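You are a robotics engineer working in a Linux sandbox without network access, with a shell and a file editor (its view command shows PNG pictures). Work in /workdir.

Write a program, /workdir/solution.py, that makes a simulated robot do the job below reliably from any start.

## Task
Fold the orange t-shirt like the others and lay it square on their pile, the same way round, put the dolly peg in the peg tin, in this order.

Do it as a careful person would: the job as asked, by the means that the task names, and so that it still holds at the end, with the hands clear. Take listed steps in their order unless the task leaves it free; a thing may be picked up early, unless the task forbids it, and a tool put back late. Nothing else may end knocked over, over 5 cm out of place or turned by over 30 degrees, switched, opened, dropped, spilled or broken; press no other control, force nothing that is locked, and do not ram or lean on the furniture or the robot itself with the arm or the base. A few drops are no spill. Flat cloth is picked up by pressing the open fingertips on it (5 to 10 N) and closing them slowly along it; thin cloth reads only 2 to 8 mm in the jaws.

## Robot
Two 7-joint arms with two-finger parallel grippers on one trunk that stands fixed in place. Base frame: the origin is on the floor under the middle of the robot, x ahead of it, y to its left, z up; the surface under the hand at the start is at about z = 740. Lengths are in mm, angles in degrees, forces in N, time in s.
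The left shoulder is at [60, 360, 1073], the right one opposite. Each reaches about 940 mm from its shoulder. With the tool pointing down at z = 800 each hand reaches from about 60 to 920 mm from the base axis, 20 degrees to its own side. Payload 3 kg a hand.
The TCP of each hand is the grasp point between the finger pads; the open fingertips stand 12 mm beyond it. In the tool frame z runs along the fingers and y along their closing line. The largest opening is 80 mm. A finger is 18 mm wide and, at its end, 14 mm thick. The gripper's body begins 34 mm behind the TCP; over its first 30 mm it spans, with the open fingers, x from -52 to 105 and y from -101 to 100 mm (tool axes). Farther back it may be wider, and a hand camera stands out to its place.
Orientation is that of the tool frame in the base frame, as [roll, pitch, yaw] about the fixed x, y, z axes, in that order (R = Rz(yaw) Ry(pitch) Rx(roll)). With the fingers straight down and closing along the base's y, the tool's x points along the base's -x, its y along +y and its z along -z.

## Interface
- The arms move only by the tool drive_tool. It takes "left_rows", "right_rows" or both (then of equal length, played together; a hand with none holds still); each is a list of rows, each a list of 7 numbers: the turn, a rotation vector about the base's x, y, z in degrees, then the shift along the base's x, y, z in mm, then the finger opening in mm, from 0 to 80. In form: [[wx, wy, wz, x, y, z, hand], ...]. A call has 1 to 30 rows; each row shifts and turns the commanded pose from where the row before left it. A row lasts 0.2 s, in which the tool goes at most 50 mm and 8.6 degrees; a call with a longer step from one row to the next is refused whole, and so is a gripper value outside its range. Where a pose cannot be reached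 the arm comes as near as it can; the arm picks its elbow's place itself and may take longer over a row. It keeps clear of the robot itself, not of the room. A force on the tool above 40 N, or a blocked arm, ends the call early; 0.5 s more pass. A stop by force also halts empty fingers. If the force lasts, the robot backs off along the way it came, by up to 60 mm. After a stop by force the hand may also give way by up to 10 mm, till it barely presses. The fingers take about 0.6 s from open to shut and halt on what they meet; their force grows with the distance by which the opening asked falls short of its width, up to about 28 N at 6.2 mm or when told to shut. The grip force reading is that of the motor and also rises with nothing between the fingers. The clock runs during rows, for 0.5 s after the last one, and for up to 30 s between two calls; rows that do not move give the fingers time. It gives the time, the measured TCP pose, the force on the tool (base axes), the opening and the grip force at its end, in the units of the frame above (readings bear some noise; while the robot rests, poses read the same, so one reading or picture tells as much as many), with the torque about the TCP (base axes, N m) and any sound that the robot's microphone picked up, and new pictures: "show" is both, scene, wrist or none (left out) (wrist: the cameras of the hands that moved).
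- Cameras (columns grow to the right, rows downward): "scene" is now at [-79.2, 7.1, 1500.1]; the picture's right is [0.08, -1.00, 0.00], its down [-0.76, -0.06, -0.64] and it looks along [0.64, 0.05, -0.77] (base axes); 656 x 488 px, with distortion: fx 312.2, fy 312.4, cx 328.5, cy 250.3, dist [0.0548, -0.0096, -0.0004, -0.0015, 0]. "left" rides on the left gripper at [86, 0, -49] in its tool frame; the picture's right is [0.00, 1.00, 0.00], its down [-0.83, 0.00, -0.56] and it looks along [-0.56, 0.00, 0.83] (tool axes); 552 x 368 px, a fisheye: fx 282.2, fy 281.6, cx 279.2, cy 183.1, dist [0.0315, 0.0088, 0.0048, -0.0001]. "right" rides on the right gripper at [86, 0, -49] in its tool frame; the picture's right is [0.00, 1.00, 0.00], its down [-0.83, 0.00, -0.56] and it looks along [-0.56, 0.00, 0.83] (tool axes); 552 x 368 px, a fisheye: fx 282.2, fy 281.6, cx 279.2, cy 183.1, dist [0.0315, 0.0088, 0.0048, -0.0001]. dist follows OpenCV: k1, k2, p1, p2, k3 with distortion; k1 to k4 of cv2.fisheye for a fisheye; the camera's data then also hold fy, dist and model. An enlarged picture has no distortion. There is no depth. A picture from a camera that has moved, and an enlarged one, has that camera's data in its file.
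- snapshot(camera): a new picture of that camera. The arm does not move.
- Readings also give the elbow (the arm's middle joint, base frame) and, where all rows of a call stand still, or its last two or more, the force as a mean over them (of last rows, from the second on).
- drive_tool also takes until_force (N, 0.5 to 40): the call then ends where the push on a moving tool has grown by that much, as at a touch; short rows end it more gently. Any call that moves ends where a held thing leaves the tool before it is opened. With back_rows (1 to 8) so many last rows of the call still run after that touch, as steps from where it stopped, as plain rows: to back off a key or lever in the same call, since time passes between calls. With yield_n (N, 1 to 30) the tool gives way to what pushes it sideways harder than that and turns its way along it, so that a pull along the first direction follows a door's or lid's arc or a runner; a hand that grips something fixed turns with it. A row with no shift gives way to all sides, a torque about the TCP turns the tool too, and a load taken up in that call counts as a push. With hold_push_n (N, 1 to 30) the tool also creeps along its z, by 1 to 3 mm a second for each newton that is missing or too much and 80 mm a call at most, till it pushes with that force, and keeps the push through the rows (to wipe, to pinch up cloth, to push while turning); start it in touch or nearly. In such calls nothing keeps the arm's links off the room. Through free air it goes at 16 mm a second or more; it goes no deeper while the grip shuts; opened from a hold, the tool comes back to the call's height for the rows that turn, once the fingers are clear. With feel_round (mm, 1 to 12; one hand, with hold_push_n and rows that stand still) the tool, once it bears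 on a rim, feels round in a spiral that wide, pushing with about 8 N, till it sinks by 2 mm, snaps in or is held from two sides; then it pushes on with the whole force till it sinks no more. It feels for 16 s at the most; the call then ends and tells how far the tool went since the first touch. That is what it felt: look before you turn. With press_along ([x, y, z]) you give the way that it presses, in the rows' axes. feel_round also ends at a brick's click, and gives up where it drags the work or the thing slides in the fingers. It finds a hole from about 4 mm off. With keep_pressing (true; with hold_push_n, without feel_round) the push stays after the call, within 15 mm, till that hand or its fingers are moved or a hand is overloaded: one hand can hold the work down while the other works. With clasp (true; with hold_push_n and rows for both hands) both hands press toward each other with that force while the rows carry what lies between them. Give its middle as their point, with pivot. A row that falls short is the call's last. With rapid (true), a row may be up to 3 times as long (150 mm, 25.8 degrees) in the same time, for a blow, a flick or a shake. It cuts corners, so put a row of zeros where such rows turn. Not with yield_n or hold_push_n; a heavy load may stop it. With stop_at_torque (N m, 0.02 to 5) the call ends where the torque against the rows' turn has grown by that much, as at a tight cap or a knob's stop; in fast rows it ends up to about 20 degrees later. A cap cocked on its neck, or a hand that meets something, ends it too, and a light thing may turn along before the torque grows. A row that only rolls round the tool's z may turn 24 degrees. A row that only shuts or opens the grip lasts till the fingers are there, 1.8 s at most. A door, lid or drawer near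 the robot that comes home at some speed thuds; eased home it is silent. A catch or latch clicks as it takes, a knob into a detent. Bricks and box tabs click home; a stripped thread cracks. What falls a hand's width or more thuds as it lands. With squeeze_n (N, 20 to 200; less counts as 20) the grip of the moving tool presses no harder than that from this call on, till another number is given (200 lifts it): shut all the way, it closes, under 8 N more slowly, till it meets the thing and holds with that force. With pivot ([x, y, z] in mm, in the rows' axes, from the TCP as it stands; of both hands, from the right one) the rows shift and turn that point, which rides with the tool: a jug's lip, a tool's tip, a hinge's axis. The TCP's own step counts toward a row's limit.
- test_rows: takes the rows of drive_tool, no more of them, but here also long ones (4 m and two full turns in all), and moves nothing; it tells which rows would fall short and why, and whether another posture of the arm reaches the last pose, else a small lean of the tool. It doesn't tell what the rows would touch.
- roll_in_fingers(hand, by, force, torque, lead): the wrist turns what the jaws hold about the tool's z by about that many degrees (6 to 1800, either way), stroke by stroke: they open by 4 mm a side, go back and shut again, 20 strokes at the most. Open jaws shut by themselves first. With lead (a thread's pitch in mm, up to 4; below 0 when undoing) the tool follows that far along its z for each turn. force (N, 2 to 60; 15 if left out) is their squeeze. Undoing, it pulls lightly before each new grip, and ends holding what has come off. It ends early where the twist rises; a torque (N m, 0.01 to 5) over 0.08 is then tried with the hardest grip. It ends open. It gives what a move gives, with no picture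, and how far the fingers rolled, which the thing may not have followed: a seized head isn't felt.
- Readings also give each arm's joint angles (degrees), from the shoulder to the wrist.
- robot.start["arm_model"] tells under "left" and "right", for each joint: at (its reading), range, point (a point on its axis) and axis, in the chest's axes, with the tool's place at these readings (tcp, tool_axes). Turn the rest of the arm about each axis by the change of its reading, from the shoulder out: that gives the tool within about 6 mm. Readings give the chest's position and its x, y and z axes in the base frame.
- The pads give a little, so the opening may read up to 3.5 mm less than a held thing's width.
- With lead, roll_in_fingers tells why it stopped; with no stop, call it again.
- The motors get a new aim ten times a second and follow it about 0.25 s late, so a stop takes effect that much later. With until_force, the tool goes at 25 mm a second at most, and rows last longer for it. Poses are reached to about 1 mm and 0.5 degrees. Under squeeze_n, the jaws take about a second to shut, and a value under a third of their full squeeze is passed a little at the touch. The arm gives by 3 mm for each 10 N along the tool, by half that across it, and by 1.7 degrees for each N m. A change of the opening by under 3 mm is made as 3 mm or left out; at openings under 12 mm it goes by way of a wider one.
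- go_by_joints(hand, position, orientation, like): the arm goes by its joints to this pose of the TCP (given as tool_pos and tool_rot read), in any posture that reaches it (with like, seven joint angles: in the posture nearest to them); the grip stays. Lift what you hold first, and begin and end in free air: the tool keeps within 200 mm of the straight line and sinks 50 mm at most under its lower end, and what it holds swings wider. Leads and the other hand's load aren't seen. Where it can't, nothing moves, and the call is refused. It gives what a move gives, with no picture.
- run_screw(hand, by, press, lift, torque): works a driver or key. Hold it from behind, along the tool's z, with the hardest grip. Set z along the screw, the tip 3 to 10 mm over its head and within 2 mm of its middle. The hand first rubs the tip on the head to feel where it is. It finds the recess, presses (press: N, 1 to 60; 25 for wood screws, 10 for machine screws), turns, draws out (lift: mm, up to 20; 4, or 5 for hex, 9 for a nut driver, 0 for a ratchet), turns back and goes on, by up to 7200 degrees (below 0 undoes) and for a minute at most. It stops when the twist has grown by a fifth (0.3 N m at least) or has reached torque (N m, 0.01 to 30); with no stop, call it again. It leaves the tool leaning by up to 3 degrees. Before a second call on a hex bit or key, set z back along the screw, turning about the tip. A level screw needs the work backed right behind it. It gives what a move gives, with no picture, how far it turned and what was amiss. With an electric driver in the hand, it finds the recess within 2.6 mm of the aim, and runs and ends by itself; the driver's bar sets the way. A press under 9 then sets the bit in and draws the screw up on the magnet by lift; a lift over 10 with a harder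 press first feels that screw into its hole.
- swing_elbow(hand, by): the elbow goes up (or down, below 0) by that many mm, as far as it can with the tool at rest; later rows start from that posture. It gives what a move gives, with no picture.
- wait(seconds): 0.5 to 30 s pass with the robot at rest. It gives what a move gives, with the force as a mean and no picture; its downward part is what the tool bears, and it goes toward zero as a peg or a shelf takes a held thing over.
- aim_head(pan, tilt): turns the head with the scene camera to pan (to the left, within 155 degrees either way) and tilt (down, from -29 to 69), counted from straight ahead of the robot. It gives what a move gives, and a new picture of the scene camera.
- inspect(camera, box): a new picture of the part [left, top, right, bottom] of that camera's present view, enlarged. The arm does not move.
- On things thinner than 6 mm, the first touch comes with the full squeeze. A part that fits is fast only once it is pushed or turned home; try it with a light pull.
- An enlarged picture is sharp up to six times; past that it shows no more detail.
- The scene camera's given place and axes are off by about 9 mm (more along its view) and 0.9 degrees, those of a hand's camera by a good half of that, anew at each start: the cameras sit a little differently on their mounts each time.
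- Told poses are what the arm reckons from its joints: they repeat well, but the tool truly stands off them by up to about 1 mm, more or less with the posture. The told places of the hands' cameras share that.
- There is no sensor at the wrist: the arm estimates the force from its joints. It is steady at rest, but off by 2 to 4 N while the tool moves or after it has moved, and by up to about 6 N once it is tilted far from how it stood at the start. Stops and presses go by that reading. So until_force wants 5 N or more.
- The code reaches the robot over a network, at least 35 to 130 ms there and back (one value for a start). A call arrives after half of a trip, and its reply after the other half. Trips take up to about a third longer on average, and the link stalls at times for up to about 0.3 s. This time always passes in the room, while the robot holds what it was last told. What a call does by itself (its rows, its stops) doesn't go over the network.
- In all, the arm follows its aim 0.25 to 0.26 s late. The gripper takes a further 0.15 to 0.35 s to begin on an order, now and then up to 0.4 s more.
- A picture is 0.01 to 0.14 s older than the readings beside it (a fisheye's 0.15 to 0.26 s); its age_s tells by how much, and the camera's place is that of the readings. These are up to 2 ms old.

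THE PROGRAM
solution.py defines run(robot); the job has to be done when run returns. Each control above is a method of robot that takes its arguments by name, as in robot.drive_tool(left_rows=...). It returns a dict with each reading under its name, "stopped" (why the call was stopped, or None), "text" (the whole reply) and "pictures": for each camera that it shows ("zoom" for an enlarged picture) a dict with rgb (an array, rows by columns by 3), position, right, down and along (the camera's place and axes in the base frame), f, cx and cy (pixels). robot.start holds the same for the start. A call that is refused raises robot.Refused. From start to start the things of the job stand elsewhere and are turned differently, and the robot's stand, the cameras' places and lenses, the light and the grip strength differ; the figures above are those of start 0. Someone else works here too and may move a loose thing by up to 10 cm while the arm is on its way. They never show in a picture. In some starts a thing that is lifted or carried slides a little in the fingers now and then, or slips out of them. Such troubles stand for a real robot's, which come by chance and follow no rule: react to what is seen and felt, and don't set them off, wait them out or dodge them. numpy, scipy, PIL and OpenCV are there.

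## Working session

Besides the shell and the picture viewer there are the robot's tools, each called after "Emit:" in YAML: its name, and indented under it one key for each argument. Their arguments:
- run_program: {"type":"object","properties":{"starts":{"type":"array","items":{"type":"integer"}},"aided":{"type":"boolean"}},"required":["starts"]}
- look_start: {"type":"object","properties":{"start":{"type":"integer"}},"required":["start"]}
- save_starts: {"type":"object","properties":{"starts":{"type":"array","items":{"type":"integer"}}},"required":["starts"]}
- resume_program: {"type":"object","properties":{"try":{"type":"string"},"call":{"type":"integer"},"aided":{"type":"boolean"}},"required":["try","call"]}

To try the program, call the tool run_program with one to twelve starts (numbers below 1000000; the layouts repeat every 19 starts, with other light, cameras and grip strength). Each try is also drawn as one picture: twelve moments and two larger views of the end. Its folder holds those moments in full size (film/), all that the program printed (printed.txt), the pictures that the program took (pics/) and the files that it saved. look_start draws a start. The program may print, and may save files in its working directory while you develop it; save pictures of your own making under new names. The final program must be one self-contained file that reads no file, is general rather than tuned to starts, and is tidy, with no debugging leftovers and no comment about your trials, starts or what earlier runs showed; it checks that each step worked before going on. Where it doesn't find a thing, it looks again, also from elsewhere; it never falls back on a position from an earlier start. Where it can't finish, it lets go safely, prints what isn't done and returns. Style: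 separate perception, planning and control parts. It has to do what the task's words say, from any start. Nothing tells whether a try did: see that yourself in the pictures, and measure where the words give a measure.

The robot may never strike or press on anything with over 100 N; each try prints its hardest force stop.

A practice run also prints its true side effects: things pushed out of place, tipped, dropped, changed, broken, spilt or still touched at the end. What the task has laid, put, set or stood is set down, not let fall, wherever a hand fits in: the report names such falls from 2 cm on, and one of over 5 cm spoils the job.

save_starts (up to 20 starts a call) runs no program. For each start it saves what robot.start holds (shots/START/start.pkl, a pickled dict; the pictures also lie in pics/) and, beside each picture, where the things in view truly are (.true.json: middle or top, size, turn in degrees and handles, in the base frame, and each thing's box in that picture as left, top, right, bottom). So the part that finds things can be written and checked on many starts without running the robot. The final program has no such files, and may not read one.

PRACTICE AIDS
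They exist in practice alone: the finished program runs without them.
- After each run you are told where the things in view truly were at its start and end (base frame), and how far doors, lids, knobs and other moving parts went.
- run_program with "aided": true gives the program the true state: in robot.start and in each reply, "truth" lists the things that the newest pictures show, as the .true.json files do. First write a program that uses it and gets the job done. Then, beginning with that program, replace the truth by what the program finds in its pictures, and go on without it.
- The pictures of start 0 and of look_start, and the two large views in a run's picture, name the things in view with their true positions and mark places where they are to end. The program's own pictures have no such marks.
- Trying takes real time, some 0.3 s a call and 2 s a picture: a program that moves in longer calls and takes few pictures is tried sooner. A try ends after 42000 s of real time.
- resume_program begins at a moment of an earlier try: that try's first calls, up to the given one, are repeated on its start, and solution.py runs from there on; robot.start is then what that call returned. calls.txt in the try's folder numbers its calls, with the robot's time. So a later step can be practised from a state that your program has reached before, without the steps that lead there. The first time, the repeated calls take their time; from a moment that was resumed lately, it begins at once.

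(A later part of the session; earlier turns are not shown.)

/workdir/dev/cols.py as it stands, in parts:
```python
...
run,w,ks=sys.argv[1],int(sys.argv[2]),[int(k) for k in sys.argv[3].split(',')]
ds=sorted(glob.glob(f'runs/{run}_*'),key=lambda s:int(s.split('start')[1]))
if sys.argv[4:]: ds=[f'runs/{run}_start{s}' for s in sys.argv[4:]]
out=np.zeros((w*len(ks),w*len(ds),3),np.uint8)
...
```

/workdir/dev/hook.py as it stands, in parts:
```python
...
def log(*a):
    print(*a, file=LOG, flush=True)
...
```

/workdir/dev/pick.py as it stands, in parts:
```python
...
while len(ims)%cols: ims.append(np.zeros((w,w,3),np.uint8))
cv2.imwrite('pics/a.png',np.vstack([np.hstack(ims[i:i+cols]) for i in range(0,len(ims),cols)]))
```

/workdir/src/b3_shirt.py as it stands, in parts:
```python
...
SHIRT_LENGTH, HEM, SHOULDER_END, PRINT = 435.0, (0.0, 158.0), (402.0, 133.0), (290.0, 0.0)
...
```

Emit:
run_program:
  starts: [190,193,199,200,206,195]
  aided: true

```text
start 190: the program ran to its end; ended at 396 s after 202 calls; force stops 0; side effects: none; picture: runs/029_start190/film.png
truly, at the start (base frame, mm): orange t-shirt middle [475.0, 360.0, 770.0], its own corners (two of the hem, then the upper outer ends) [[449.0, 379.0, 746.0], [436.0, 357.0, 746.0], [477.0, 270.0, 745.0], [394.0, 445.0, 745.0]], the middle of its top edge [497.0, 403.0, 745.0], 25% lying open; dolly peg middle [739.0, 318.0, 748.0], turned -33.0 degrees; peg tin top [719.0, -389.0, 744.0], turned -93.0 degrees; shallow laundry basket middle [461.0, 349.0, 765.0], turned -97.0 degrees; yellow two-by-two brick middle [366.0, 570.0, 752.0], turned 94.0 degrees; blue two-by-two brick middle [483.0, 601.0, 752.0], turned 87.0 degrees; blue two-by-four brick middle [364.0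, 646.0, 752.0], turned -91.0 degrees; clear blue two-by-two brick middle [486.0, 664.0, 752.0], turned -94.0 degrees; peg tin middle [719.0, -389.0, 755.0], turned -93.0 degrees; folded green t-shirt middle [442.0, -390.0, 771.0], turned -88.0 degrees; leaflet middle [986.0, -175.0, 873.0], turned 90.0 degrees; folded red t-shirt middle [453.0, -385.0, 750.0], turned -90.0 degrees; red two-by-four brick middle [545.0, 704.0, 752.0], turned 91.0 degrees
truly, at the end (base frame, mm): orange t-shirt middle [439.0, -307.0, 774.0], its own corners (two of the hem, then the upper outer ends) [[483.0, -172.0, 749.0], [558.0, -277.0, 749.0], [443.0, -443.0, 794.0], [390.0, -212.0, 750.0]], the middle of its top edge [552.0, -353.0, 783.0], 40% lying open; dolly peg middle [719.0, -388.0, 752.0], turned -92.0 degrees; peg tin top [719.0, -389.0, 744.0], turned -93.0 degrees; peg tin middle [719.0, -389.0, 755.0], turned -93.0 degrees; yellow two-by-two brick middle [366.0, 570.0, 752.0], turned 94.0 degrees; blue two-by-four brick middle [364.0, 646.0, 752.0], turned -91.0 degrees; yellow two-by-two brick middle [364.0, 721.0, 752.0], turned 86.0 degrees; yellow two-by-two brick middle [426.0, 721.0, 752.0], turned -92.0 degrees; blue two-by-two brick middle [483.0, 601.0, 752.0], turned 87.0 degrees; leaflet middle [986.0, -175.0, 873.0], turned 90.0 degrees; folded green t-shirt middle [442.0, -390.0, 771.0], turned -88.0 degrees; clear blue two-by-two brick middle [486.0, 664.0, 752.0], turned -94.0 degrees; folded red t-shirt middle [453.0, -385.0, 750.0], turned -90.0 degrees; black two-by-two brick middle [482.0, 723.0, 752.0], turned 94.0 degrees; red two-by-four brick middle [545.0, 704.0, 752.0], turned 91.0 degrees; shallow laundry basket middle [461.0, 349.0, 765.0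], turned -97.0 degrees

start 193: the program ran to its end; ended at 358 s after 174 calls; force stops 0; side effects: none; picture: runs/029_start193/film.png
truly, at the start (base frame, mm): orange t-shirt middle [499.0, 87.0, 770.0], its own corners (two of the hem, then the upper outer ends) [[468.0, 99.0, 746.0], [461.0, 74.0, 746.0], [523.0, 0.0, 745.0], [397.0, 148.0, 745.0]], the middle of its top edge [508.0, 134.0, 745.0], 25% lying open; dolly peg middle [774.0, 2.0, 748.0], turned -132.0 degrees; peg tin top [744.0, -639.0, 744.0], turned -110.0 degrees; shallow laundry basket middle [488.0, 72.0, 765.0], turned -82.0 degrees; blue two-by-two brick middle [483.0, 301.0, 752.0], turned 87.0 degrees; clear blue two-by-two brick middle [486.0, 364.0, 752.0], turned -94.0 degrees; red two-by-four brick middle [546.0, 404.0, 752.0], turned 91.0 degrees
truly, at the end (base frame, mm): orange t-shirt middle [435.0, -672.0, 786.0], its own corners (two of the hem, then the upper outer ends) [[455.0, -553.0, 750.0], [486.0, -607.0, 747.0], [459.0, -696.0, 787.0], [452.0, -611.0, 795.0]], the middle of its top edge [549.0, -719.0, 783.0], 34% lying open; dolly peg middle [744.0, -637.0, 752.0], turned -109.0 degrees; peg tin top [744.0, -639.0, 744.0], turned -110.0 degrees; peg tin middle [744.0, -639.0, 755.0], turned -110.0 degrees; leaflet middle [988.0, -475.0, 873.0], turned 90.0 degrees; grey base plate middle [451.0, 577.0, 745.0], turned 90.0 degrees; yellow two-by-two brick middle [364.0, 420.0, 752.0], turned 86.0 degrees; yellow two-by-two brick middle [426.0, 421.0, 752.0], turned -92.0 degrees; black two-by-two brick middle [482.0, 423.0, 752.0], turned 94.0 degrees; blue two-by-four brick middle [364.0, 346.0, 752.0], turned -91.0 degrees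; folded green t-shirt middle [446.0, -723.0, 771.0], turned -88.0 degrees; folded red t-shirt middle [456.0, -718.0, 750.0], turned -91.0 degrees; clear blue two-by-two brick middle [486.0, 364.0, 752.0], turned -94.0 degrees; red two-by-four brick middle [546.0, 404.0, 752.0], turned 91.0 degrees

start 199: the program ran to its end; ended at 384 s after 184 calls; force stops 0; side effects: none; picture: runs/029_start199/film.png
truly, at the start (base frame, mm): orange t-shirt middle [500.0, 490.0, 770.0], its own corners (two of the hem, then the upper outer ends) [[467.0, 490.0, 746.0], [469.0, 464.0, 746.0], [553.0, 417.0, 745.0], [383.0, 512.0, 745.0]], the middle of its top edge [492.0, 537.0, 745.0], 25% lying open; dolly peg middle [718.0, 358.0, 748.0], turned 101.0 degrees; peg tin top [659.0, -276.0, 744.0], turned -54.0 degrees; shallow laundry basket middle [494.0, 472.0, 765.0], turned -61.0 degrees; blue two-by-two brick middle [433.0, 701.0, 752.0], turned 87.0 degrees; yellow two-by-two brick middle [316.0, 669.0, 752.0], turned 94.0 degrees; clear blue two-by-two brick middle [436.0, 764.0, 752.0], turned -94.0 degrees; blue two-by-four brick middle [314.0, 746.0, 752.0], turned -91.0 degrees; red two-by-four brick middle [496.0, 804.0, 752.0], turned 91.0 degrees; black two-by-two brick middle [432.0, 823.0, 752.0], turned 94.0 degrees; yellow two-by-two brick middle [376.0, 821.0, 752.0], turned -92.0 degrees; yellow two-by-two brick middle [314.0, 820.0, 752.0], turned 86.0 degrees; folded green t-shirt middle [393.0, -287.0, 771.0], turned -91.0 degrees; peg tin middle [659.0, -276.0, 755.0], turned -54.0 degrees; folded red t-shirt middle [403.0, -285.0, 750.0], turned -94.0 degrees
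truly, at the end (base frame, mm): orange t-shirt middle [382.0, -288.0, 796.0], its own corners (two of the hem, then the upper outer ends) [[448.0, -274.0, 789.0], [453.0, -323.0, 790.0], [349.0, -273.0, 786.0], [377.0, -269.0, 787.0]], the middle of its top edge [510.0, -300.0, 784.0], 27% lying open; dolly peg middle [589.0, -31.0, 748.0], turned 107.0 degrees; peg tin top [659.0, -276.0, 744.0], turned -54.0 degrees; peg tin middle [659.0, -276.0, 755.0], turned -54.0 degrees; folded red t-shirt middle [403.0, -285.0, 750.0], turned -94.0 degrees; folded green t-shirt middle [394.0, -295.0, 771.0], turned -89.0 degrees; yellow two-by-two brick middle [316.0, 669.0, 752.0], turned 94.0 degrees; leaflet middle [936.0, -75.0, 873.0], turned 90.0 degrees; blue two-by-four brick middle [314.0, 746.0, 752.0], turned -91.0 degrees; blue two-by-two brick middle [433.0, 701.0, 752.0], turned 87.0 degrees; clear blue two-by-two brick middle [436.0, 764.0, 752.0], turned -94.0 degrees; yellow two-by-two brick middle [314.0, 820.0, 752.0], turned 86.0 degrees; shallow laundry basket middle [494.0, 472.0, 765.0], turned -61.0 degrees; yellow two-by-two brick middle [376.0, 821.0, 752.0], turned -92.0 degrees; black two-by-two brick middle [432.0, 823.0, 752.0], turned 94.0 degrees; red two-by-four brick middle [496.0, 804.0, 752.0], turned 91.0 degrees
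setback stopped in row 9 (right hand): the held thing left the tool; the commanded pose is now the measured one

start 200: the program ran to its end; ended at 379 s after 179 calls; force stops 0; side effects: none; picture: runs/029_start200/film.png
truly, at the start (base frame, mm): orange t-shirt middle [567.0, 354.0, 770.0], its own corners (two of the hem, then the upper outer ends) [[537.0, 368.0, 746.0], [529.0, 343.0, 746.0], [588.0, 267.0, 745.0], [469.0, 420.0, 745.0]], the middle of its top edge [578.0, 402.0, 745.0], 25% lying open; dolly peg middle [760.0, 308.0, 748.0], turned 47.0 degrees; peg tin top [864.0, -400.0, 744.0], turned -108.0 degrees; folded green t-shirt middle [540.0, -413.0, 771.0], turned -89.0 degrees; folded red t-shirt middle [550.0, -409.0, 750.0], turned -91.0 degrees; shallow laundry basket middle [555.0, 341.0, 765.0], turned -84.0 degrees; peg tin middle [864.0, -400.0, 755.0], turned -108.0 degrees; yellow two-by-two brick middle [466.0, 570.0, 752.0], turned 94.0 degrees
truly, at the end (base frame, mm): orange t-shirt middle [523.0, -413.0, 795.0], its own corners (two of the hem, then the upper outer ends) [[599.0, -390.0, 793.0], [592.0, -457.0, 795.0], [490.0, -430.0, 788.0], [486.0, -365.0, 787.0]], the middle of its top edge [653.0, -421.0, 783.0], 30% lying open; dolly peg middle [864.0, -402.0, 752.0], turned 72.0 degrees; peg tin top [864.0, -400.0, 744.0], turned -108.0 degrees; peg tin middle [864.0, -400.0, 755.0], turned -108.0 degrees; leaflet middle [1086.0, -175.0, 873.0], turned 90.0 degrees; yellow two-by-two brick middle [466.0, 570.0, 752.0], turned 94.0 degrees; blue two-by-four brick middle [464.0, 646.0, 752.0], turned -91.0 degrees; yellow two-by-two brick middle [464.0, 721.0, 752.0], turned 86.0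 degrees; folded green t-shirt middle [541.0, -423.0, 771.0], turned -86.0 degrees; folded red t-shirt middle [550.0, -410.0, 750.0], turned -91.0 degrees; yellow two-by-two brick middle [526.0, 721.0, 752.0], turned -92.0 degrees; blue two-by-two brick middle [583.0, 601.0, 752.0], turned 87.0 degrees; clear blue two-by-two brick middle [586.0, 664.0, 752.0], turned -94.0 degrees; black two-by-two brick middle [582.0, 723.0, 752.0], turned 94.0 degrees

start 206: the program ran to its end; ended at 400 s after 200 calls; force stops 1, the hardest at 40 N; side effects: none; picture: runs/029_start206/film.png
truly, at the start (base frame, mm): orange t-shirt middle [451.0, 109.0, 770.0], its own corners (two of the hem, then the upper outer ends) [[434.0, 137.0, 746.0], [413.0, 121.0, 746.0], [419.0, 25.0, 745.0], [406.0, 219.0, 745.0]], the middle of its top edge [487.0, 142.0, 745.0], 25% lying open; dolly peg middle [722.0, 54.0, 748.0], turned -114.0 degrees; peg tin top [652.0, -534.0, 744.0], turned -114.0 degrees; shallow laundry basket middle [434.0, 104.0, 765.0], turned -118.0 degrees; blue two-by-two brick middle [433.0, 351.0, 752.0], turned 87.0 degrees; yellow two-by-two brick middle [316.0, 319.0, 752.0], turned 94.0 degrees; clear blue two-by-two brick middle [436.0, 414.0, 752.0], turned -94.0 degrees; red two-by-four brick middle [496.0, 454.0, 752.0], turned 91.0 degrees; blue two-by-four brick middle [314.0, 396.0, 752.0], turned -91.0 degrees; peg tin middle [652.0, -534.0, 755.0], turned -114.0 degrees; black two-by-two brick middle [432.0, 473.0, 752.0], turned 94.0 degrees; yellow two-by-two brick middle [376.0, 471.0, 752.0], turned -92.0 degrees
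truly, at the end (base frame, mm): orange t-shirt middle [385.0, -666.0, 795.0], its own corners (two of the hem, then the upper outer ends) [[456.0, -658.0, 790.0], [449.0, -714.0, 790.0], [382.0, -671.0, 788.0], [377.0, -657.0, 792.0]], the middle of its top edge [506.0, -678.0, 779.0], 30% lying open; dolly peg middle [654.0, -534.0, 752.0], turned -115.0 degrees; peg tin top [652.0, -534.0, 744.0], turned -114.0 degrees; peg tin middle [652.0, -534.0, 755.0], turned -114.0 degrees; leaflet middle [941.0, -426.0, 873.0], turned 91.0 degrees; grey base plate middle [401.0, 627.0, 745.0], turned 90.0 degrees; yellow two-by-two brick middle [314.0, 470.0, 752.0], turned 86.0 degrees; yellow two-by-two brick middle [376.0, 471.0, 752.0], turned -92.0 degrees; black two-by-two brick middle [432.0, 473.0, 752.0], turned 94.0 degrees; blue two-by-four brick middle [314.0, 396.0, 752.0], turned -91.0 degrees; clear blue two-by-two brick middle [436.0, 414.0, 752.0], turned -94.0 degrees; red two-by-four brick middle [496.0, 454.0, 752.0], turned 91.0 degrees; folded green t-shirt middle [388.0, -663.0, 771.0], turned -90.0 degrees; yellow two-by-two brick middle [316.0, 319.0, 752.0], turned 94.0 degrees; blue two-by-two brick middle [433.0, 351.0, 752.0], turned 87.0 degrees; folded red t-shirt middle [398.0, -659.0, 750.0], turned -92.0 degrees
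Setback: stopped in row 4 (right hand): the force on the tool passed its limit at 40 N (the readings are from after the stop); the commanded pose is now the measured one

start 195: the program ran to its end; ended at 352 s after 186 calls; force stops 0; side effects: none; picture: runs/029_start195/film.png
truly, at the start (base frame, mm): orange t-shirt middle [421.0, 205.0, 770.0], its own corners (two of the hem, then the upper outer ends) [[396.0, 225.0, 746.0], [382.0, 203.0, 746.0], [420.0, 115.0, 745.0], [343.0, 293.0, 745.0]], the middle of its top edge [444.0, 248.0, 745.0], 24% lying open; dolly peg middle [602.0, 137.0, 748.0], turned -119.0 degrees; peg tin top [629.0, -454.0, 744.0], turned -100.0 degrees; shallow laundry basket middle [407.0, 194.0, 765.0], turned -99.0 degrees; blue two-by-two brick middle [433.0, 451.0, 752.0], turned 87.0 degrees; clear blue two-by-two brick middle [436.0, 514.0, 752.0], turned -94.0 degrees; red two-by-four brick middle [496.0, 554.0, 752.0], turned 91.0 degrees; yellow two-by-two brick middle [316.0, 419.0, 752.0], turned 94.0 degrees; peg tin middle [629.0, -454.0, 755.0], turned -100.0 degrees; black two-by-two brick middle [432.0, 573.0, 752.0], turned 94.0 degrees; blue two-by-four brick middle [314.0, 496.0, 752.0], turned -91.0 degrees
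truly, at the end (base frame, mm): orange t-shirt middle [382.0, -509.0, 787.0], its own corners (two of the hem, then the upper outer ends) [[537.0, -516.0, 775.0], [447.0, -570.0, 783.0], [331.0, -493.0, 799.0], [340.0, -457.0, 779.0]], the middle of its top edge [414.0, -490.0, 806.0], 31% lying open; dolly peg middle [629.0, -454.0, 752.0], turned -100.0 degrees; peg tin top [629.0, -454.0, 744.0], turned -100.0 degrees; peg tin middle [629.0, -454.0, 755.0], turned -100.0 degrees; yellow two-by-two brick middle [314.0, 570.0, 752.0], turned 86.0 degrees; yellow two-by-two brick middle [376.0, 571.0, 752.0], turned -92.0 degrees; blue two-by-four brick middle [314.0, 496.0, 752.0], turned -91.0 degrees; black two-by-two brick middle [432.0, 573.0, 752.0], turned 94.0 degrees; clear blue two-by-two brick middle [436.0, 514.0, 752.0], turned -94.0 degrees; grey base plate middle [401.0, 727.0, 745.0], turned 90.0 degrees; yellow two-by-two brick middle [316.0, 419.0, 752.0], turned 94.0 degrees; leaflet middle [938.0, -325.0, 873.0], turned 90.0 degrees; blue two-by-two brick middle [433.0, 451.0, 752.0], turned 87.0 degrees; red two-by-four brick middle [496.0, 554.0, 752.0], turned 91.0 degrees; folded green t-shirt middle [399.0, -563.0, 771.0], turned -92.0 degrees; folded red t-shirt middle [409.0, -562.0, 750.0], turned -95.0 degrees
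Setback: stopped in row 4 (left hand): the held thing left the tool; the commanded pose is now the measured one
setback the dolly peg is not in sight
```

```bash
cd /workdir; cat > dev/sum.sh <<'E'
cd /workdir; for d in $(ls -d runs/$1_* | sort -V); do echo "== $d looks $(grep -c ^LOOK $d/log.txt)"; grep "SHORT\|REFUSED\|SWING\|PRINT\|Error\|$2" $d/log.txt | cut -c1-${3:-170}; done
E
sh dev/sum.sh 029 "SLAB\|STRIP\|PACKAGE\|STACKED"
```

```text
== runs/029_start190 looks 22
  SLAB [439, -390] 3.0 [215, 178] 0.910
  SLAB [553, -22] 2.9 [430, 204] 0.873
STRIP
  SLAB [697, -14] 1.5 [234, 216] 0.857
PACKAGE
  SLAB [440, -390] 3.1 [216, 178] 0.909
  SLAB [483, -71] 4.4 [234, 218] 0.835
  SLAB [482, -71] 4.3 [233, 218] 0.835
  SLAB [471, -75] 4.1 [233, 218] 0.832
  SLAB [435, -90] 4.2 [231, 218] 0.834
  SLAB [458, -334] 27.1 [220, 298] 0.656
STACKED
  SLAB [729, -394] 90.0 [135, 114] 0.900
  SLAB [719, -390] 87.8 [130, 100] 0.971
  SLAB [720, -390] 87.7 [130, 100] 0.971
  SLAB [719, -390] 87.7 [129, 100] 0.973
== runs/029_start193 looks 18
  SLAB [443, -721] 2.7 [217, 179] 0.908
  SLAB [537, -294] 27.4 [436, 193] 0.904
STRIP
  SLAB [664, -219] 24.9 [232, 215] 0.842
PACKAGE
  SLAB [444, -721] 2.4 [216, 179] 0.912
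  SLAB [438, -423] 2.2 [232, 215] 0.836
  SLAB [456, -683] 18.8 [197, 308] 0.678
STACKED
  SLAB [755, -647] 71.0 [132, 114] 0.897
  SLAB [745, -638] 71.6 [130, 101] 0.955
  SLAB [745, -639] 71.6 [130, 102] 0.958
== runs/029_start195 looks 21
  SLAB [395, -562] 178.3 [217, 179] 0.908
  SLAB [395, -562] 358.3 [217, 179] 0.908
  SLAB [556, -138] 22.2 [442, 188] 0.903
STRIP
  SHORT left [-1, 0, 120, 0, 0, 0] [86, 23, -25, 123, 16, 31, -17] gap 6 ['left hand out of reach, approached as far as the arm can: row 3 (row 3: the arm would meet the 
  SHORT right [0, 0, 106, 0, 0, 0] [84, -42, -85, 162, -67, 45, -53] gap 6 ['left hand out of reach, approached as far as the arm can: row 3 (row 3: the arm would meet th
PRINT Setback: stopped in row 4 (left hand): the held thing left the tool; the commanded pose is now the measured one
  SLAB [621, -113] 19.3 [283, 201] 0.838
PACKAGE
  SLAB [395, -561] 178.7 [217, 178] 0.912
  SLAB [395, -561] 358.7 [217, 178] 0.912
  SLAB [413, -260] 7.7 [275, 205] 0.828
  SLAB [412, -261] 7.4 [277, 204] 0.828
  SLAB [405, -264] 5.9 [275, 204] 0.831
  SLAB [405, -265] 5.7 [275, 204] 0.833
  SLAB [392, -539] 338.2 [241, 232] 0.715
STACKED
  SLAB [632, -461] 77.6 [141, 109] 0.875
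  SLAB [629, -455] 80.0 [130, 100] 0.974
  SLAB [628, -454] 79.5 [131, 101] 0.960
PRINT setback the dolly peg is not in sight
    log('STACKED'); PegPutting(b).run()
== runs/029_start199 looks 19
  SLAB [391, -287] 180.2 [215, 178] 0.914
  SLAB [391, -287] 360.2 [215, 178] 0.914
  SLAB [510, 76] -1.4 [433, 184] 0.895
STRIP
  SHORT left [-14, 1, 25, 0, 0, 0] [-25, 74, 65, 83, -71, 67, -41] gap -50 ['left hand out of reach, approached as far as the arm can: row 15 (row 15: the arm would meet 
  SHORT left [-5, 0, 10, 0, 0, 0] [-23, 76, 63, 80, -71, 66, -42] gap -57 ['left hand out of reach, approached as far as the arm can: row 1 (row 1: the arm would meet the
  SHORT left [-17, 1, -67, 0, 0, 0] [-22, 76, 63, 77, -71, 67, -43] gap -59 ['left hand out of reach, approached as far as the arm can: row 1 (row 1: the arm would meet t
  SHORT right [-12, 0, -63, 0, 0, 0] [25, 64, 6, 61, -8, 54, -57] gap -59 ['left hand out of reach, approached as far as the arm can: row 1 (row 1: the arm would meet the
  SLAB [664, 68] -9.7 [237, 199] 0.832
PACKAGE
  SLAB [391, -287] 180.0 [216, 177] 0.915
  SLAB [391, -287] 360.0 [216, 177] 0.915
  SLAB [394, 3] -2.1 [238, 198] 0.821
  SLAB [392, 3] -1.5 [238, 197] 0.824
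  SLAB [400, -287] 355.0 [234, 205] 0.817
STACKED
  SLAB [667, -277] 124.4 [139, 110] 0.882
  SLAB [659, -276] 125.5 [130, 100] 0.973
  SLAB [658, -276] 125.6 [130, 100] 0.972
PRINT setback stopped in row 9 (right hand): the held thing left the tool; the commanded pose is now the measured one
    log('STACKED'); PegPutting(b).run()
== runs/029_start200 looks 19
  SLAB [536, -414] 2.4 [217, 179] 0.908
  SLAB [645, -23] 8.3 [435, 202] 0.884
STRIP
  SLAB [803, 4] 6.3 [236, 212] 0.855
PACKAGE
  SLAB [537, -413] 2.3 [217, 178] 0.909
  SHORT right [3, 0, -12, 0, 0, 0] [25, 31, 2, 130, -3, 19, -63] gap 501 []
  SLAB [524, -118] 3.3 [232, 209] 0.857
  SLAB [542, -416] -0.7 [225, 215] 0.864
STACKED
  SLAB [890, -405] 161.6 [145, 139] 0.786
  SLAB [863, -400] 72.2 [130, 101] 0.969
  SLAB [863, -399] 72.0 [130, 101] 0.968
  SLAB [863, -399] 71.6 [131, 101] 0.960
== runs/029_start206 looks 21
  SLAB [386, -661] 1.4 [217, 179] 0.910
PRINT Setback: stopped in row 4 (right hand): the force on the tool passed its limit at 40 N (the readings are from after the stop); the commanded pose is now the measure
  REFUSED go_by_joints it found no way there; nothing moved
  SHORT left [-3, 16, 1, 0, 0, 0] [-87, -55, 125, 72, 41, 63, 8] gap -17 ['left hand out of reach, approached as far as the arm can: row 26 (row 26: the arm would meet th
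  SWING left t=131 [484, -305, 980, -32, -11, 5] [-3, 16, 1, 0, 0, 0] [-87, -55, 125, 72, 41, 63, 8] [-146, -100, 125, 3, 41, 6, -19]
  SHORT left [-18, -57, -293, 16, -3, 0] [-82, -70, 105, 80, 67, 75, -30] gap -9 ['left hand out of reach, approached as far as the arm can: row 6 (row 6: the arm would m
  SHORT right [23, -22, -276, 13, -1, 0] [-17, 14, 16, 122, -5, 45, -75] gap -9 ['left hand out of reach, approached as far as the arm can: row 6 (row 6: the arm would me
  SLAB [523, -237] 28.5 [444, 194] 0.892
STRIP
  REFUSED go_by_joints it found no way there; nothing moved
  SLAB [653, -165] 24.6 [233, 214] 0.862
PACKAGE
  SLAB [387, -661] 1.6 [217, 179] 0.909
  SLAB [402, -356] 4.5 [229, 212] 0.846
  SLAB [402, -356] 4.6 [229, 213] 0.844
  SLAB [402, -356] 4.6 [229, 212] 0.844
  SLAB [402, -357] 4.1 [229, 212] 0.845
  SLAB [406, -664] -7.1 [229, 221] 0.845
STACKED
  SLAB [658, -541] 65.4 [141, 110] 0.920
  SLAB [655, -534] 66.0 [130, 101] 0.973
  SLAB [654, -532] 65.9 [130, 100] 0.971
```

```bash
cd /workdir && cat > dev/key.py <<'E'
import sys,glob,re,cv2,numpy as np,pickle
# key.py run width [starts]: strip, package, before and after drawing up; centred on the cloth
run,w=sys.argv[1],int(sys.argv[2]); rows=[]
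ds=[f'runs/{run}_start{s}' for s in sys.argv[3:]] or sorted(glob.glob(f'runs/{run}_*'),key=lambda s:int(s.split('start')[1]))
def tile(d,n,half):
    im=cv2.imread(f'{d}/o{n:02d}.jpg') if n else None
    if im is None: return np.zeros((w,w,3),np.uint8)
    f=im.astype(float); m=(f[...,2]>2.2*f[...,0]+10)&(f[...,2]>1.35*f[...,1]); ys,xs=np.nonzero(m)
    c=(float(np.median(xs)),float(np.median(ys))) if len(xs)>500 else (len(im)/2,)*2
    im=cv2.resize(cv2.getRectSubPix(im,(2*half,2*half),c),(w,w),interpolation=cv2.INTER_AREA)
    lab=d.split('start')[1]+':%d'%n
    cv2.putText(im,lab,(3,12),0,0.42,(0,0,0),3);cv2.putText(im,lab,(3,12),0,0.42,(255,255,255),1); return im
for d in ds:
    n=0; k={}
    for l in open(d+'/log.txt'):
        if l.startswith('LOOK'): n=int(l.split()[1])
        if l.startswith('  SIDES') and k.get('last')!='S': k['FLAT']=n; k['last']='S'
        if l.startswith('  FIT'): k['last']='F'
        if l.strip() in ('STRIP','PACKAGE','STACKED'): k[l.strip()]=n
        if 'draw_up' in l: k['UP']=n
    rows.append(np.hstack([tile(d,k.get(x),h) for x,h in (('FLAT',280),('STRIP',250),('PACKAGE',160),('UP',160),('STACKED',180))]))
cv2.imwrite('pics/a.png',np.vstack(rows))
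E
python dev/key.py 029 300
```

```text
(no output)
```

View /workdir/pics/a.png

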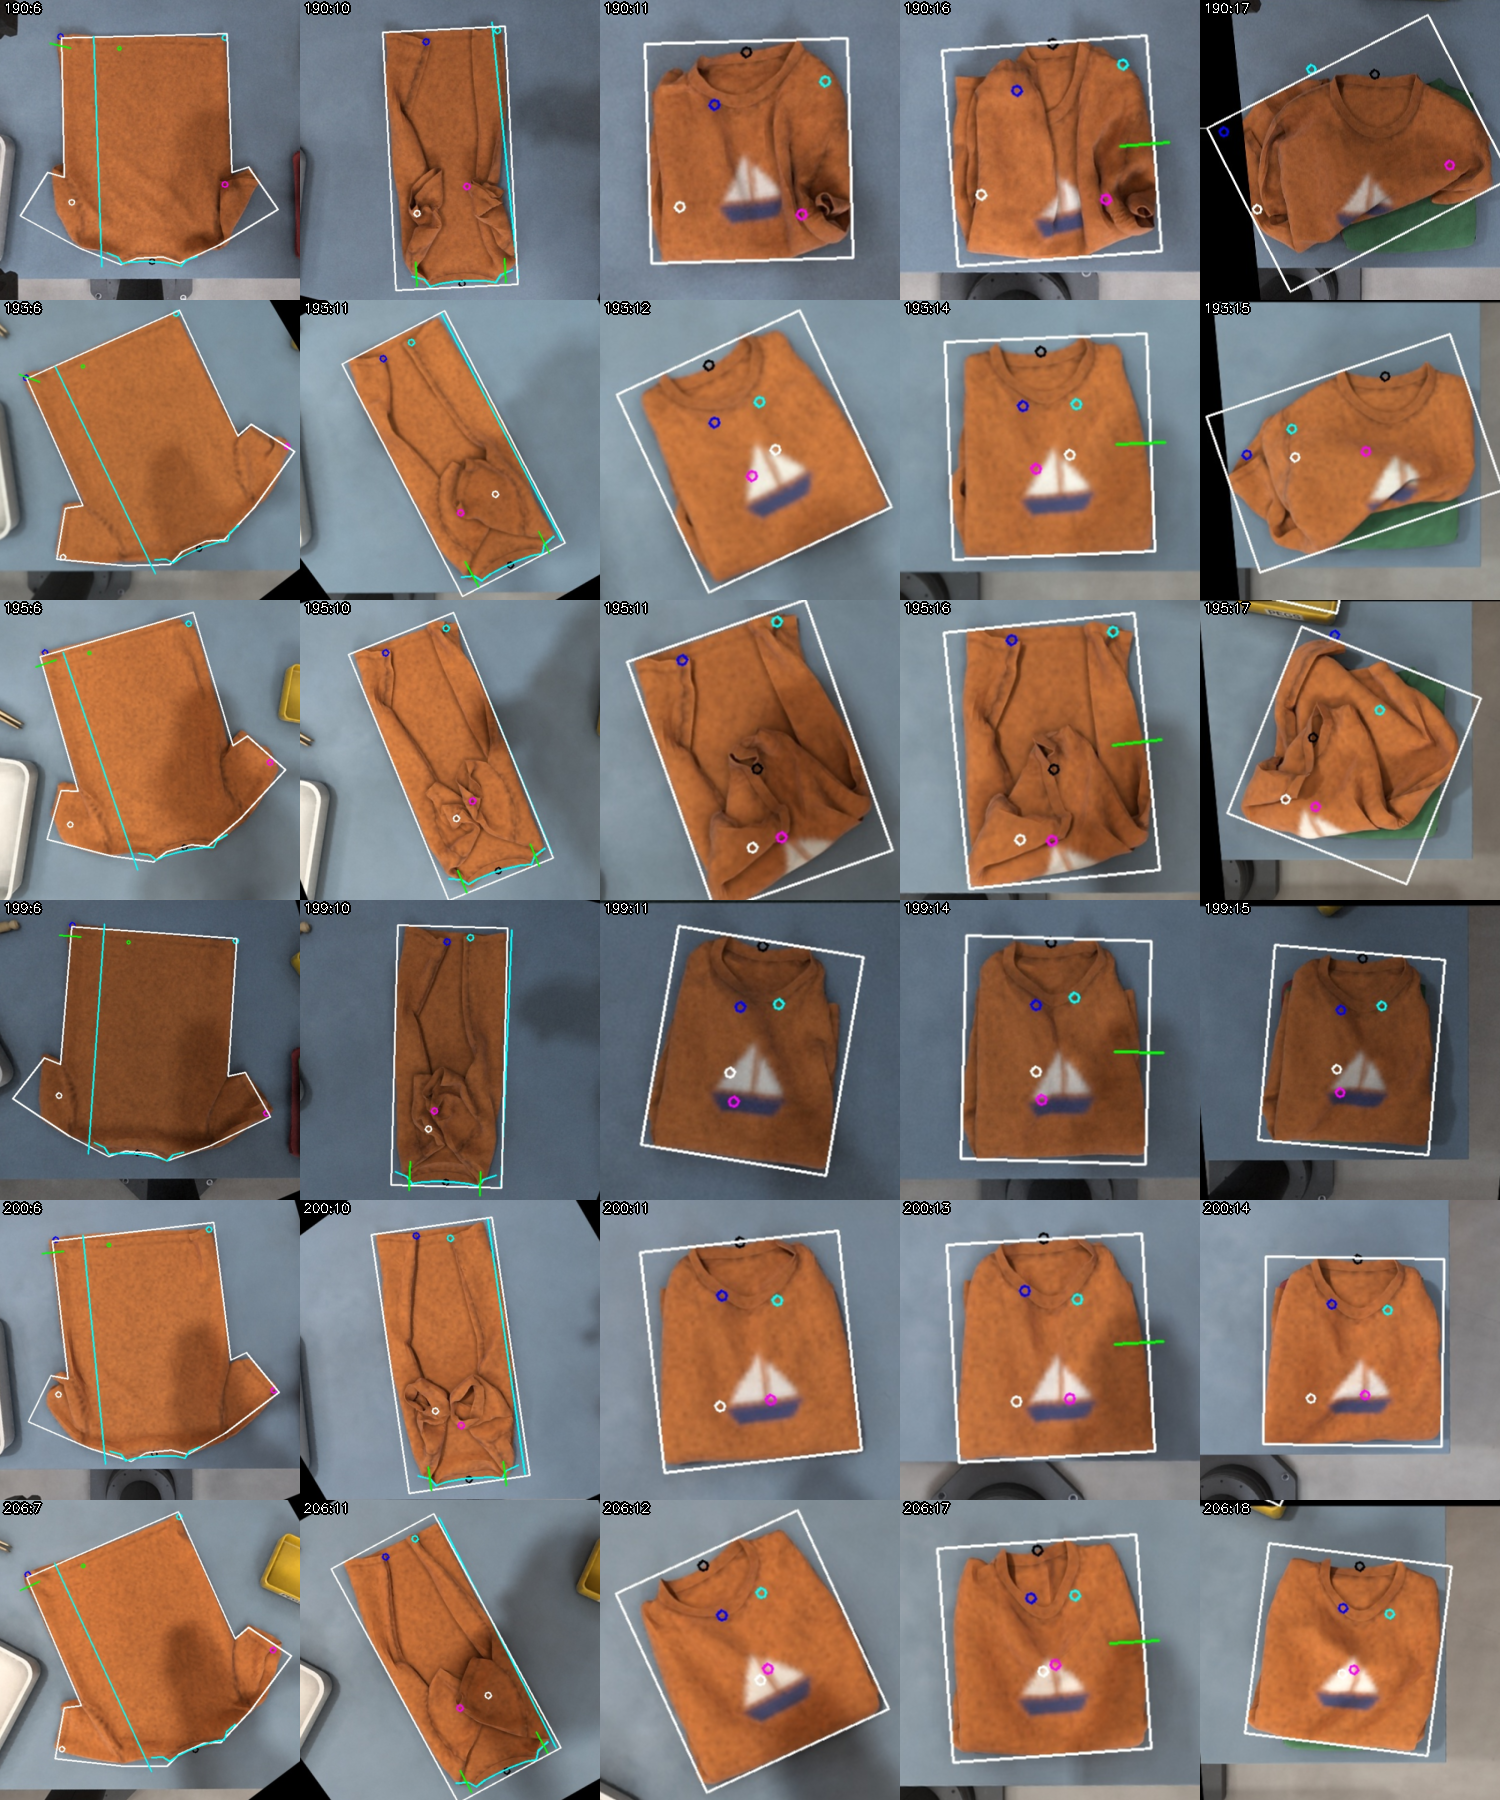

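```bash
cd /workdir && for s in 190 193 199 200 206; do echo $s; grep "draw_up" runs/029_start$s/log.txt | grep -v "release\|travel" | cut -c1-120; done; echo; grep -A12 STRIP runs/029_start195/log.txt | cut -c1-210 | grep -v SHORT; grep -A14 STRIP runs/029_start199/log.txt | grep "halve\|pinch_both" | cut -c1-170; grep -B4 "PRINT Setback" runs/029_start206/log.txt | cut -c1-200; grep "slide" runs/029_start190/log.txt | cut -c1-120 | head -9; grep -B3 "PRINT setback" runs/029_start199/log.txt | cut -c1-120
```

```text
190
t=322/1352 draw_up.pinch.pinch r[441, -166, 760, 4, 0, -5] f[0, -4, 8] w3.8 g15 
t=326/1389 draw_up.carry r[444, -479, 809, 3, 0, 0] f[0, 1, 2] w3.8 g15 
193
t=309/1301 draw_up.pinch.pinch r[442, -499, 760, 2, 0, -5] f[-1, -4, 7] w4.6 g13 
t=313/1348 draw_up.carry r[447, -809, 810, 2, 0, 0] f[-1, -1, 1] w4.4 g12 
199
t=316/1392 draw_up.pinch.pinch r[391, -62, 759, -2, 0, -5] f[1, -3, 6] w6.8 g13 
t=320/1434 draw_up.carry r[391, -365, 810, 0, 0, 0] f[0, 1, 1] w6.5 g12 
200
t=298/1223 draw_up.pinch.pinch r[529, -190, 760, 3, 0, -5] f[1, -2, 8] w7.8 g9 
t=302/1272 draw_up.carry r[540, -497, 810, 3, 0, 0] f[0, 0, 2] w7.2 g7 
206
t=349/1422 draw_up.pinch.pinch r[408, -430, 760, 4, 0, -5] f[-1, -3, 6] w6.8 g19 
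t=354/1468 draw_up.carry r[390, -748, 810, 2, 0, 0] f[-1, -2, 2] w6.6 g18 

STRIP
t=232/900 pinch.pinch.travel l[346, -156, 881, -68, -4, 5] f[0, 1, 1] w40.3 g0 r[390, -278, 868, 112, -1, -1] f[-2, 0, 1] w40.0 g0 
t=233/905 pinch.travel.arrive l[348, -157, 761, -68, -4, 5] f[0, 1, 1] w40.3 g0 r[391, -277, 761, 112, -1, -1] f[-1, 0, -1] w40.0 g0 
t=235/934 pinch_both.pinch.pinch l[362, -152, 756, -68, -4, 5] f[-3, 0, 7] w6.8 g3 r[406, -272, 756, 112, -1, 0] f[-1, 0, 6] w7.1 g3 
t=237/954 halve.carry l[425, -126, 843, -68, -4, 5] f[-2, 0, 1] w0.0 g17 r[469, -246, 843, 112, -1, -1] f[0, 1, 0] w2.8 g32 stopped in row 4 (left hand): the held thing left the tool; the commanded pose is now 
PRINT Setback: stopped in row 4 (left hand): the held thing left the tool; the commanded pose is now the measured one
t=240/984 __exit__.trying.let_go r[630, -132, 771, 112, 0, 0] f[-1, -2, 3] w2.8 g32 
t=241/1003 trying.let_go.release r[630, -132, 770, 112, 0, 0] f[-2, -2, 2] w49.8 g0 
t=242/1017 trying.let_go.release r[652, -126, 838, 112, 0, 0] f[2, 3, -1] w49.8 g0 
t=244/1023 look.travel.rise l[424, -125, 980, -68, -4, 5] f[-1, 1, 1] w49.7 g0 r[653, -127, 979, 112, 0, 0] f[0, 1, -2] w79.8 g0 
t=252/1028 look.look.travel r[595, -59, 1180, 105, -6, 23] f[1, -2, 1] w79.8 g0 
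t=250/978 pinch_both.pinch.pinch l[324, 141, 757, -91, -2, 0] f[-2, 0, 7] w0.0 g6 r[314, 25, 756, 89, -2, 0] f[-2, 0, 6] w2.3 g25 
t=256/1040 pinch_both.pinch.pinch l[332, 142, 757, -91, -2, 0] f[-2, 0, 6] w4.6 g27 
t=262/1109 halve.carry l[732, 125, 803, -91, -2, 0] f[1, 0, -2] w4.2 g27 r[728, 6, 775, 89, -1, 0] f[1, 2, 1] w2.3 g25 
t=263/1124 halve.carry.arrive l[741, 125, 788, -92, -2, 0] f[0, 0, -2] w4.2 g27 r[729, 8, 778, 89, -1, 0] f[-1, 2, -1] w2.3 g25 
t=269/1184 _run_code.halve.release l[741, 125, 788, -91, -2, 0] f[0, 1, -2] w25.5 g0 r[729, 8, 777, 89, -1, 0] f[-1, 2, -2] w25.5 g0 
t=270/1191 halve.release l[748, 125, 790, -91, -2, 0] f[-1, 1, -2] w25.5 g0 r[741, 8, 782, 89, -1, 0] f[0, 2, 0] w25.5 g0 
t=109/437 hang_by_far_ends.lay.carry l[610, 34, 773, 28, 0, 0] f[-2, 2, 2] w2.9 g26 r[790, -436, 772, 69, 0, 0] f[-2, 0, 1] w2.2 g34 
t=110/447 hang_by_far_ends.lay.release l[610, 34, 772, 28, 0, 0] f[-2, 1, 0] w27.7 g0 r[789, -437, 773, 69, 0, 0] f[-1, 0, 1] w28.2 g0 
t=111/456 hang_by_far_ends.lay.release l[633, 42, 840, 28, 0, 0] f[0, 0, 2] w27.7 g0 r[811, -429, 839, 69, 0, 0] f[0, -2, 0] w28.2 g0 
t=113/458 look.travel.rise l[632, 43, 976, 28, 0, 0] f[1, 2, 0] w27.7 g0 r[811, -428, 980, 69, -1, 0] f[-1, 0, 1] w79.6 g0 stopped in row 4 (right hand): the force on the tool passed its limit at 40 N
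PRINT Setback: stopped in row 4 (right hand): the force on the tool passed its limit at 40 N (the readings are from after the stop); the commanded pose is now the measured one
t=275/1130 slide.travel r[698, -15, 766, 92, 0, 0] f[1, -2, 2] w80.0 g0 
t=276/1141 _run_module_as_main._run_code.slide r[698, -15, 764, 92, 0, 0] f[1, -2, 2] w80.0 g0 
t=279/1175 slide r[424, -92, 757, 93, 0, 0] f[5, -1, 7] w80.0 g0 
t=288/1195 slide.travel r[483, -71, 766, 95, 0, 0] f[0, 0, 2] w80.0 g0 
t=289/1205 _run_module_as_main._run_code.slide r[483, -71, 763, 94, 0, 0] f[1, 1, 1] w80.0 g0 
t=290/1217 slide r[424, -93, 760, 93, 0, 0] f[1, 0, 2] w80.0 g0 
t=298/1234 slide.travel r[481, -71, 766, 94, 0, 0] f[0, 1, 1] w80.0 g0 
t=299/1247 _run_module_as_main._run_code.slide r[482, -71, 763, 94, 0, 0] f[-1, 1, 1] w80.0 g0 
t=301/1260 slide r[424, -94, 759, 93, 0, 0] f[1, 1, 0] w80.0 g0 
t=380/1506 take.travel r[531, 180, 753, 90, 0, 0] f[0, 0, 2] w39.9 g0 
t=381/1507 _run_module_as_main._run_code.take r[531, 180, 753, 90, 0, 0] f[0, 0, 2] w14.8 g27 
t=384/1510 put.carry r[607, -95, 794, 112, 0, 0] f[1, -1, 0] w0.0 g21 stopped in row 9 (right hand): the held thing left
PRINT setback stopped in row 9 (right hand): the held thing left the tool; the commanded pose is now the measured one
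```

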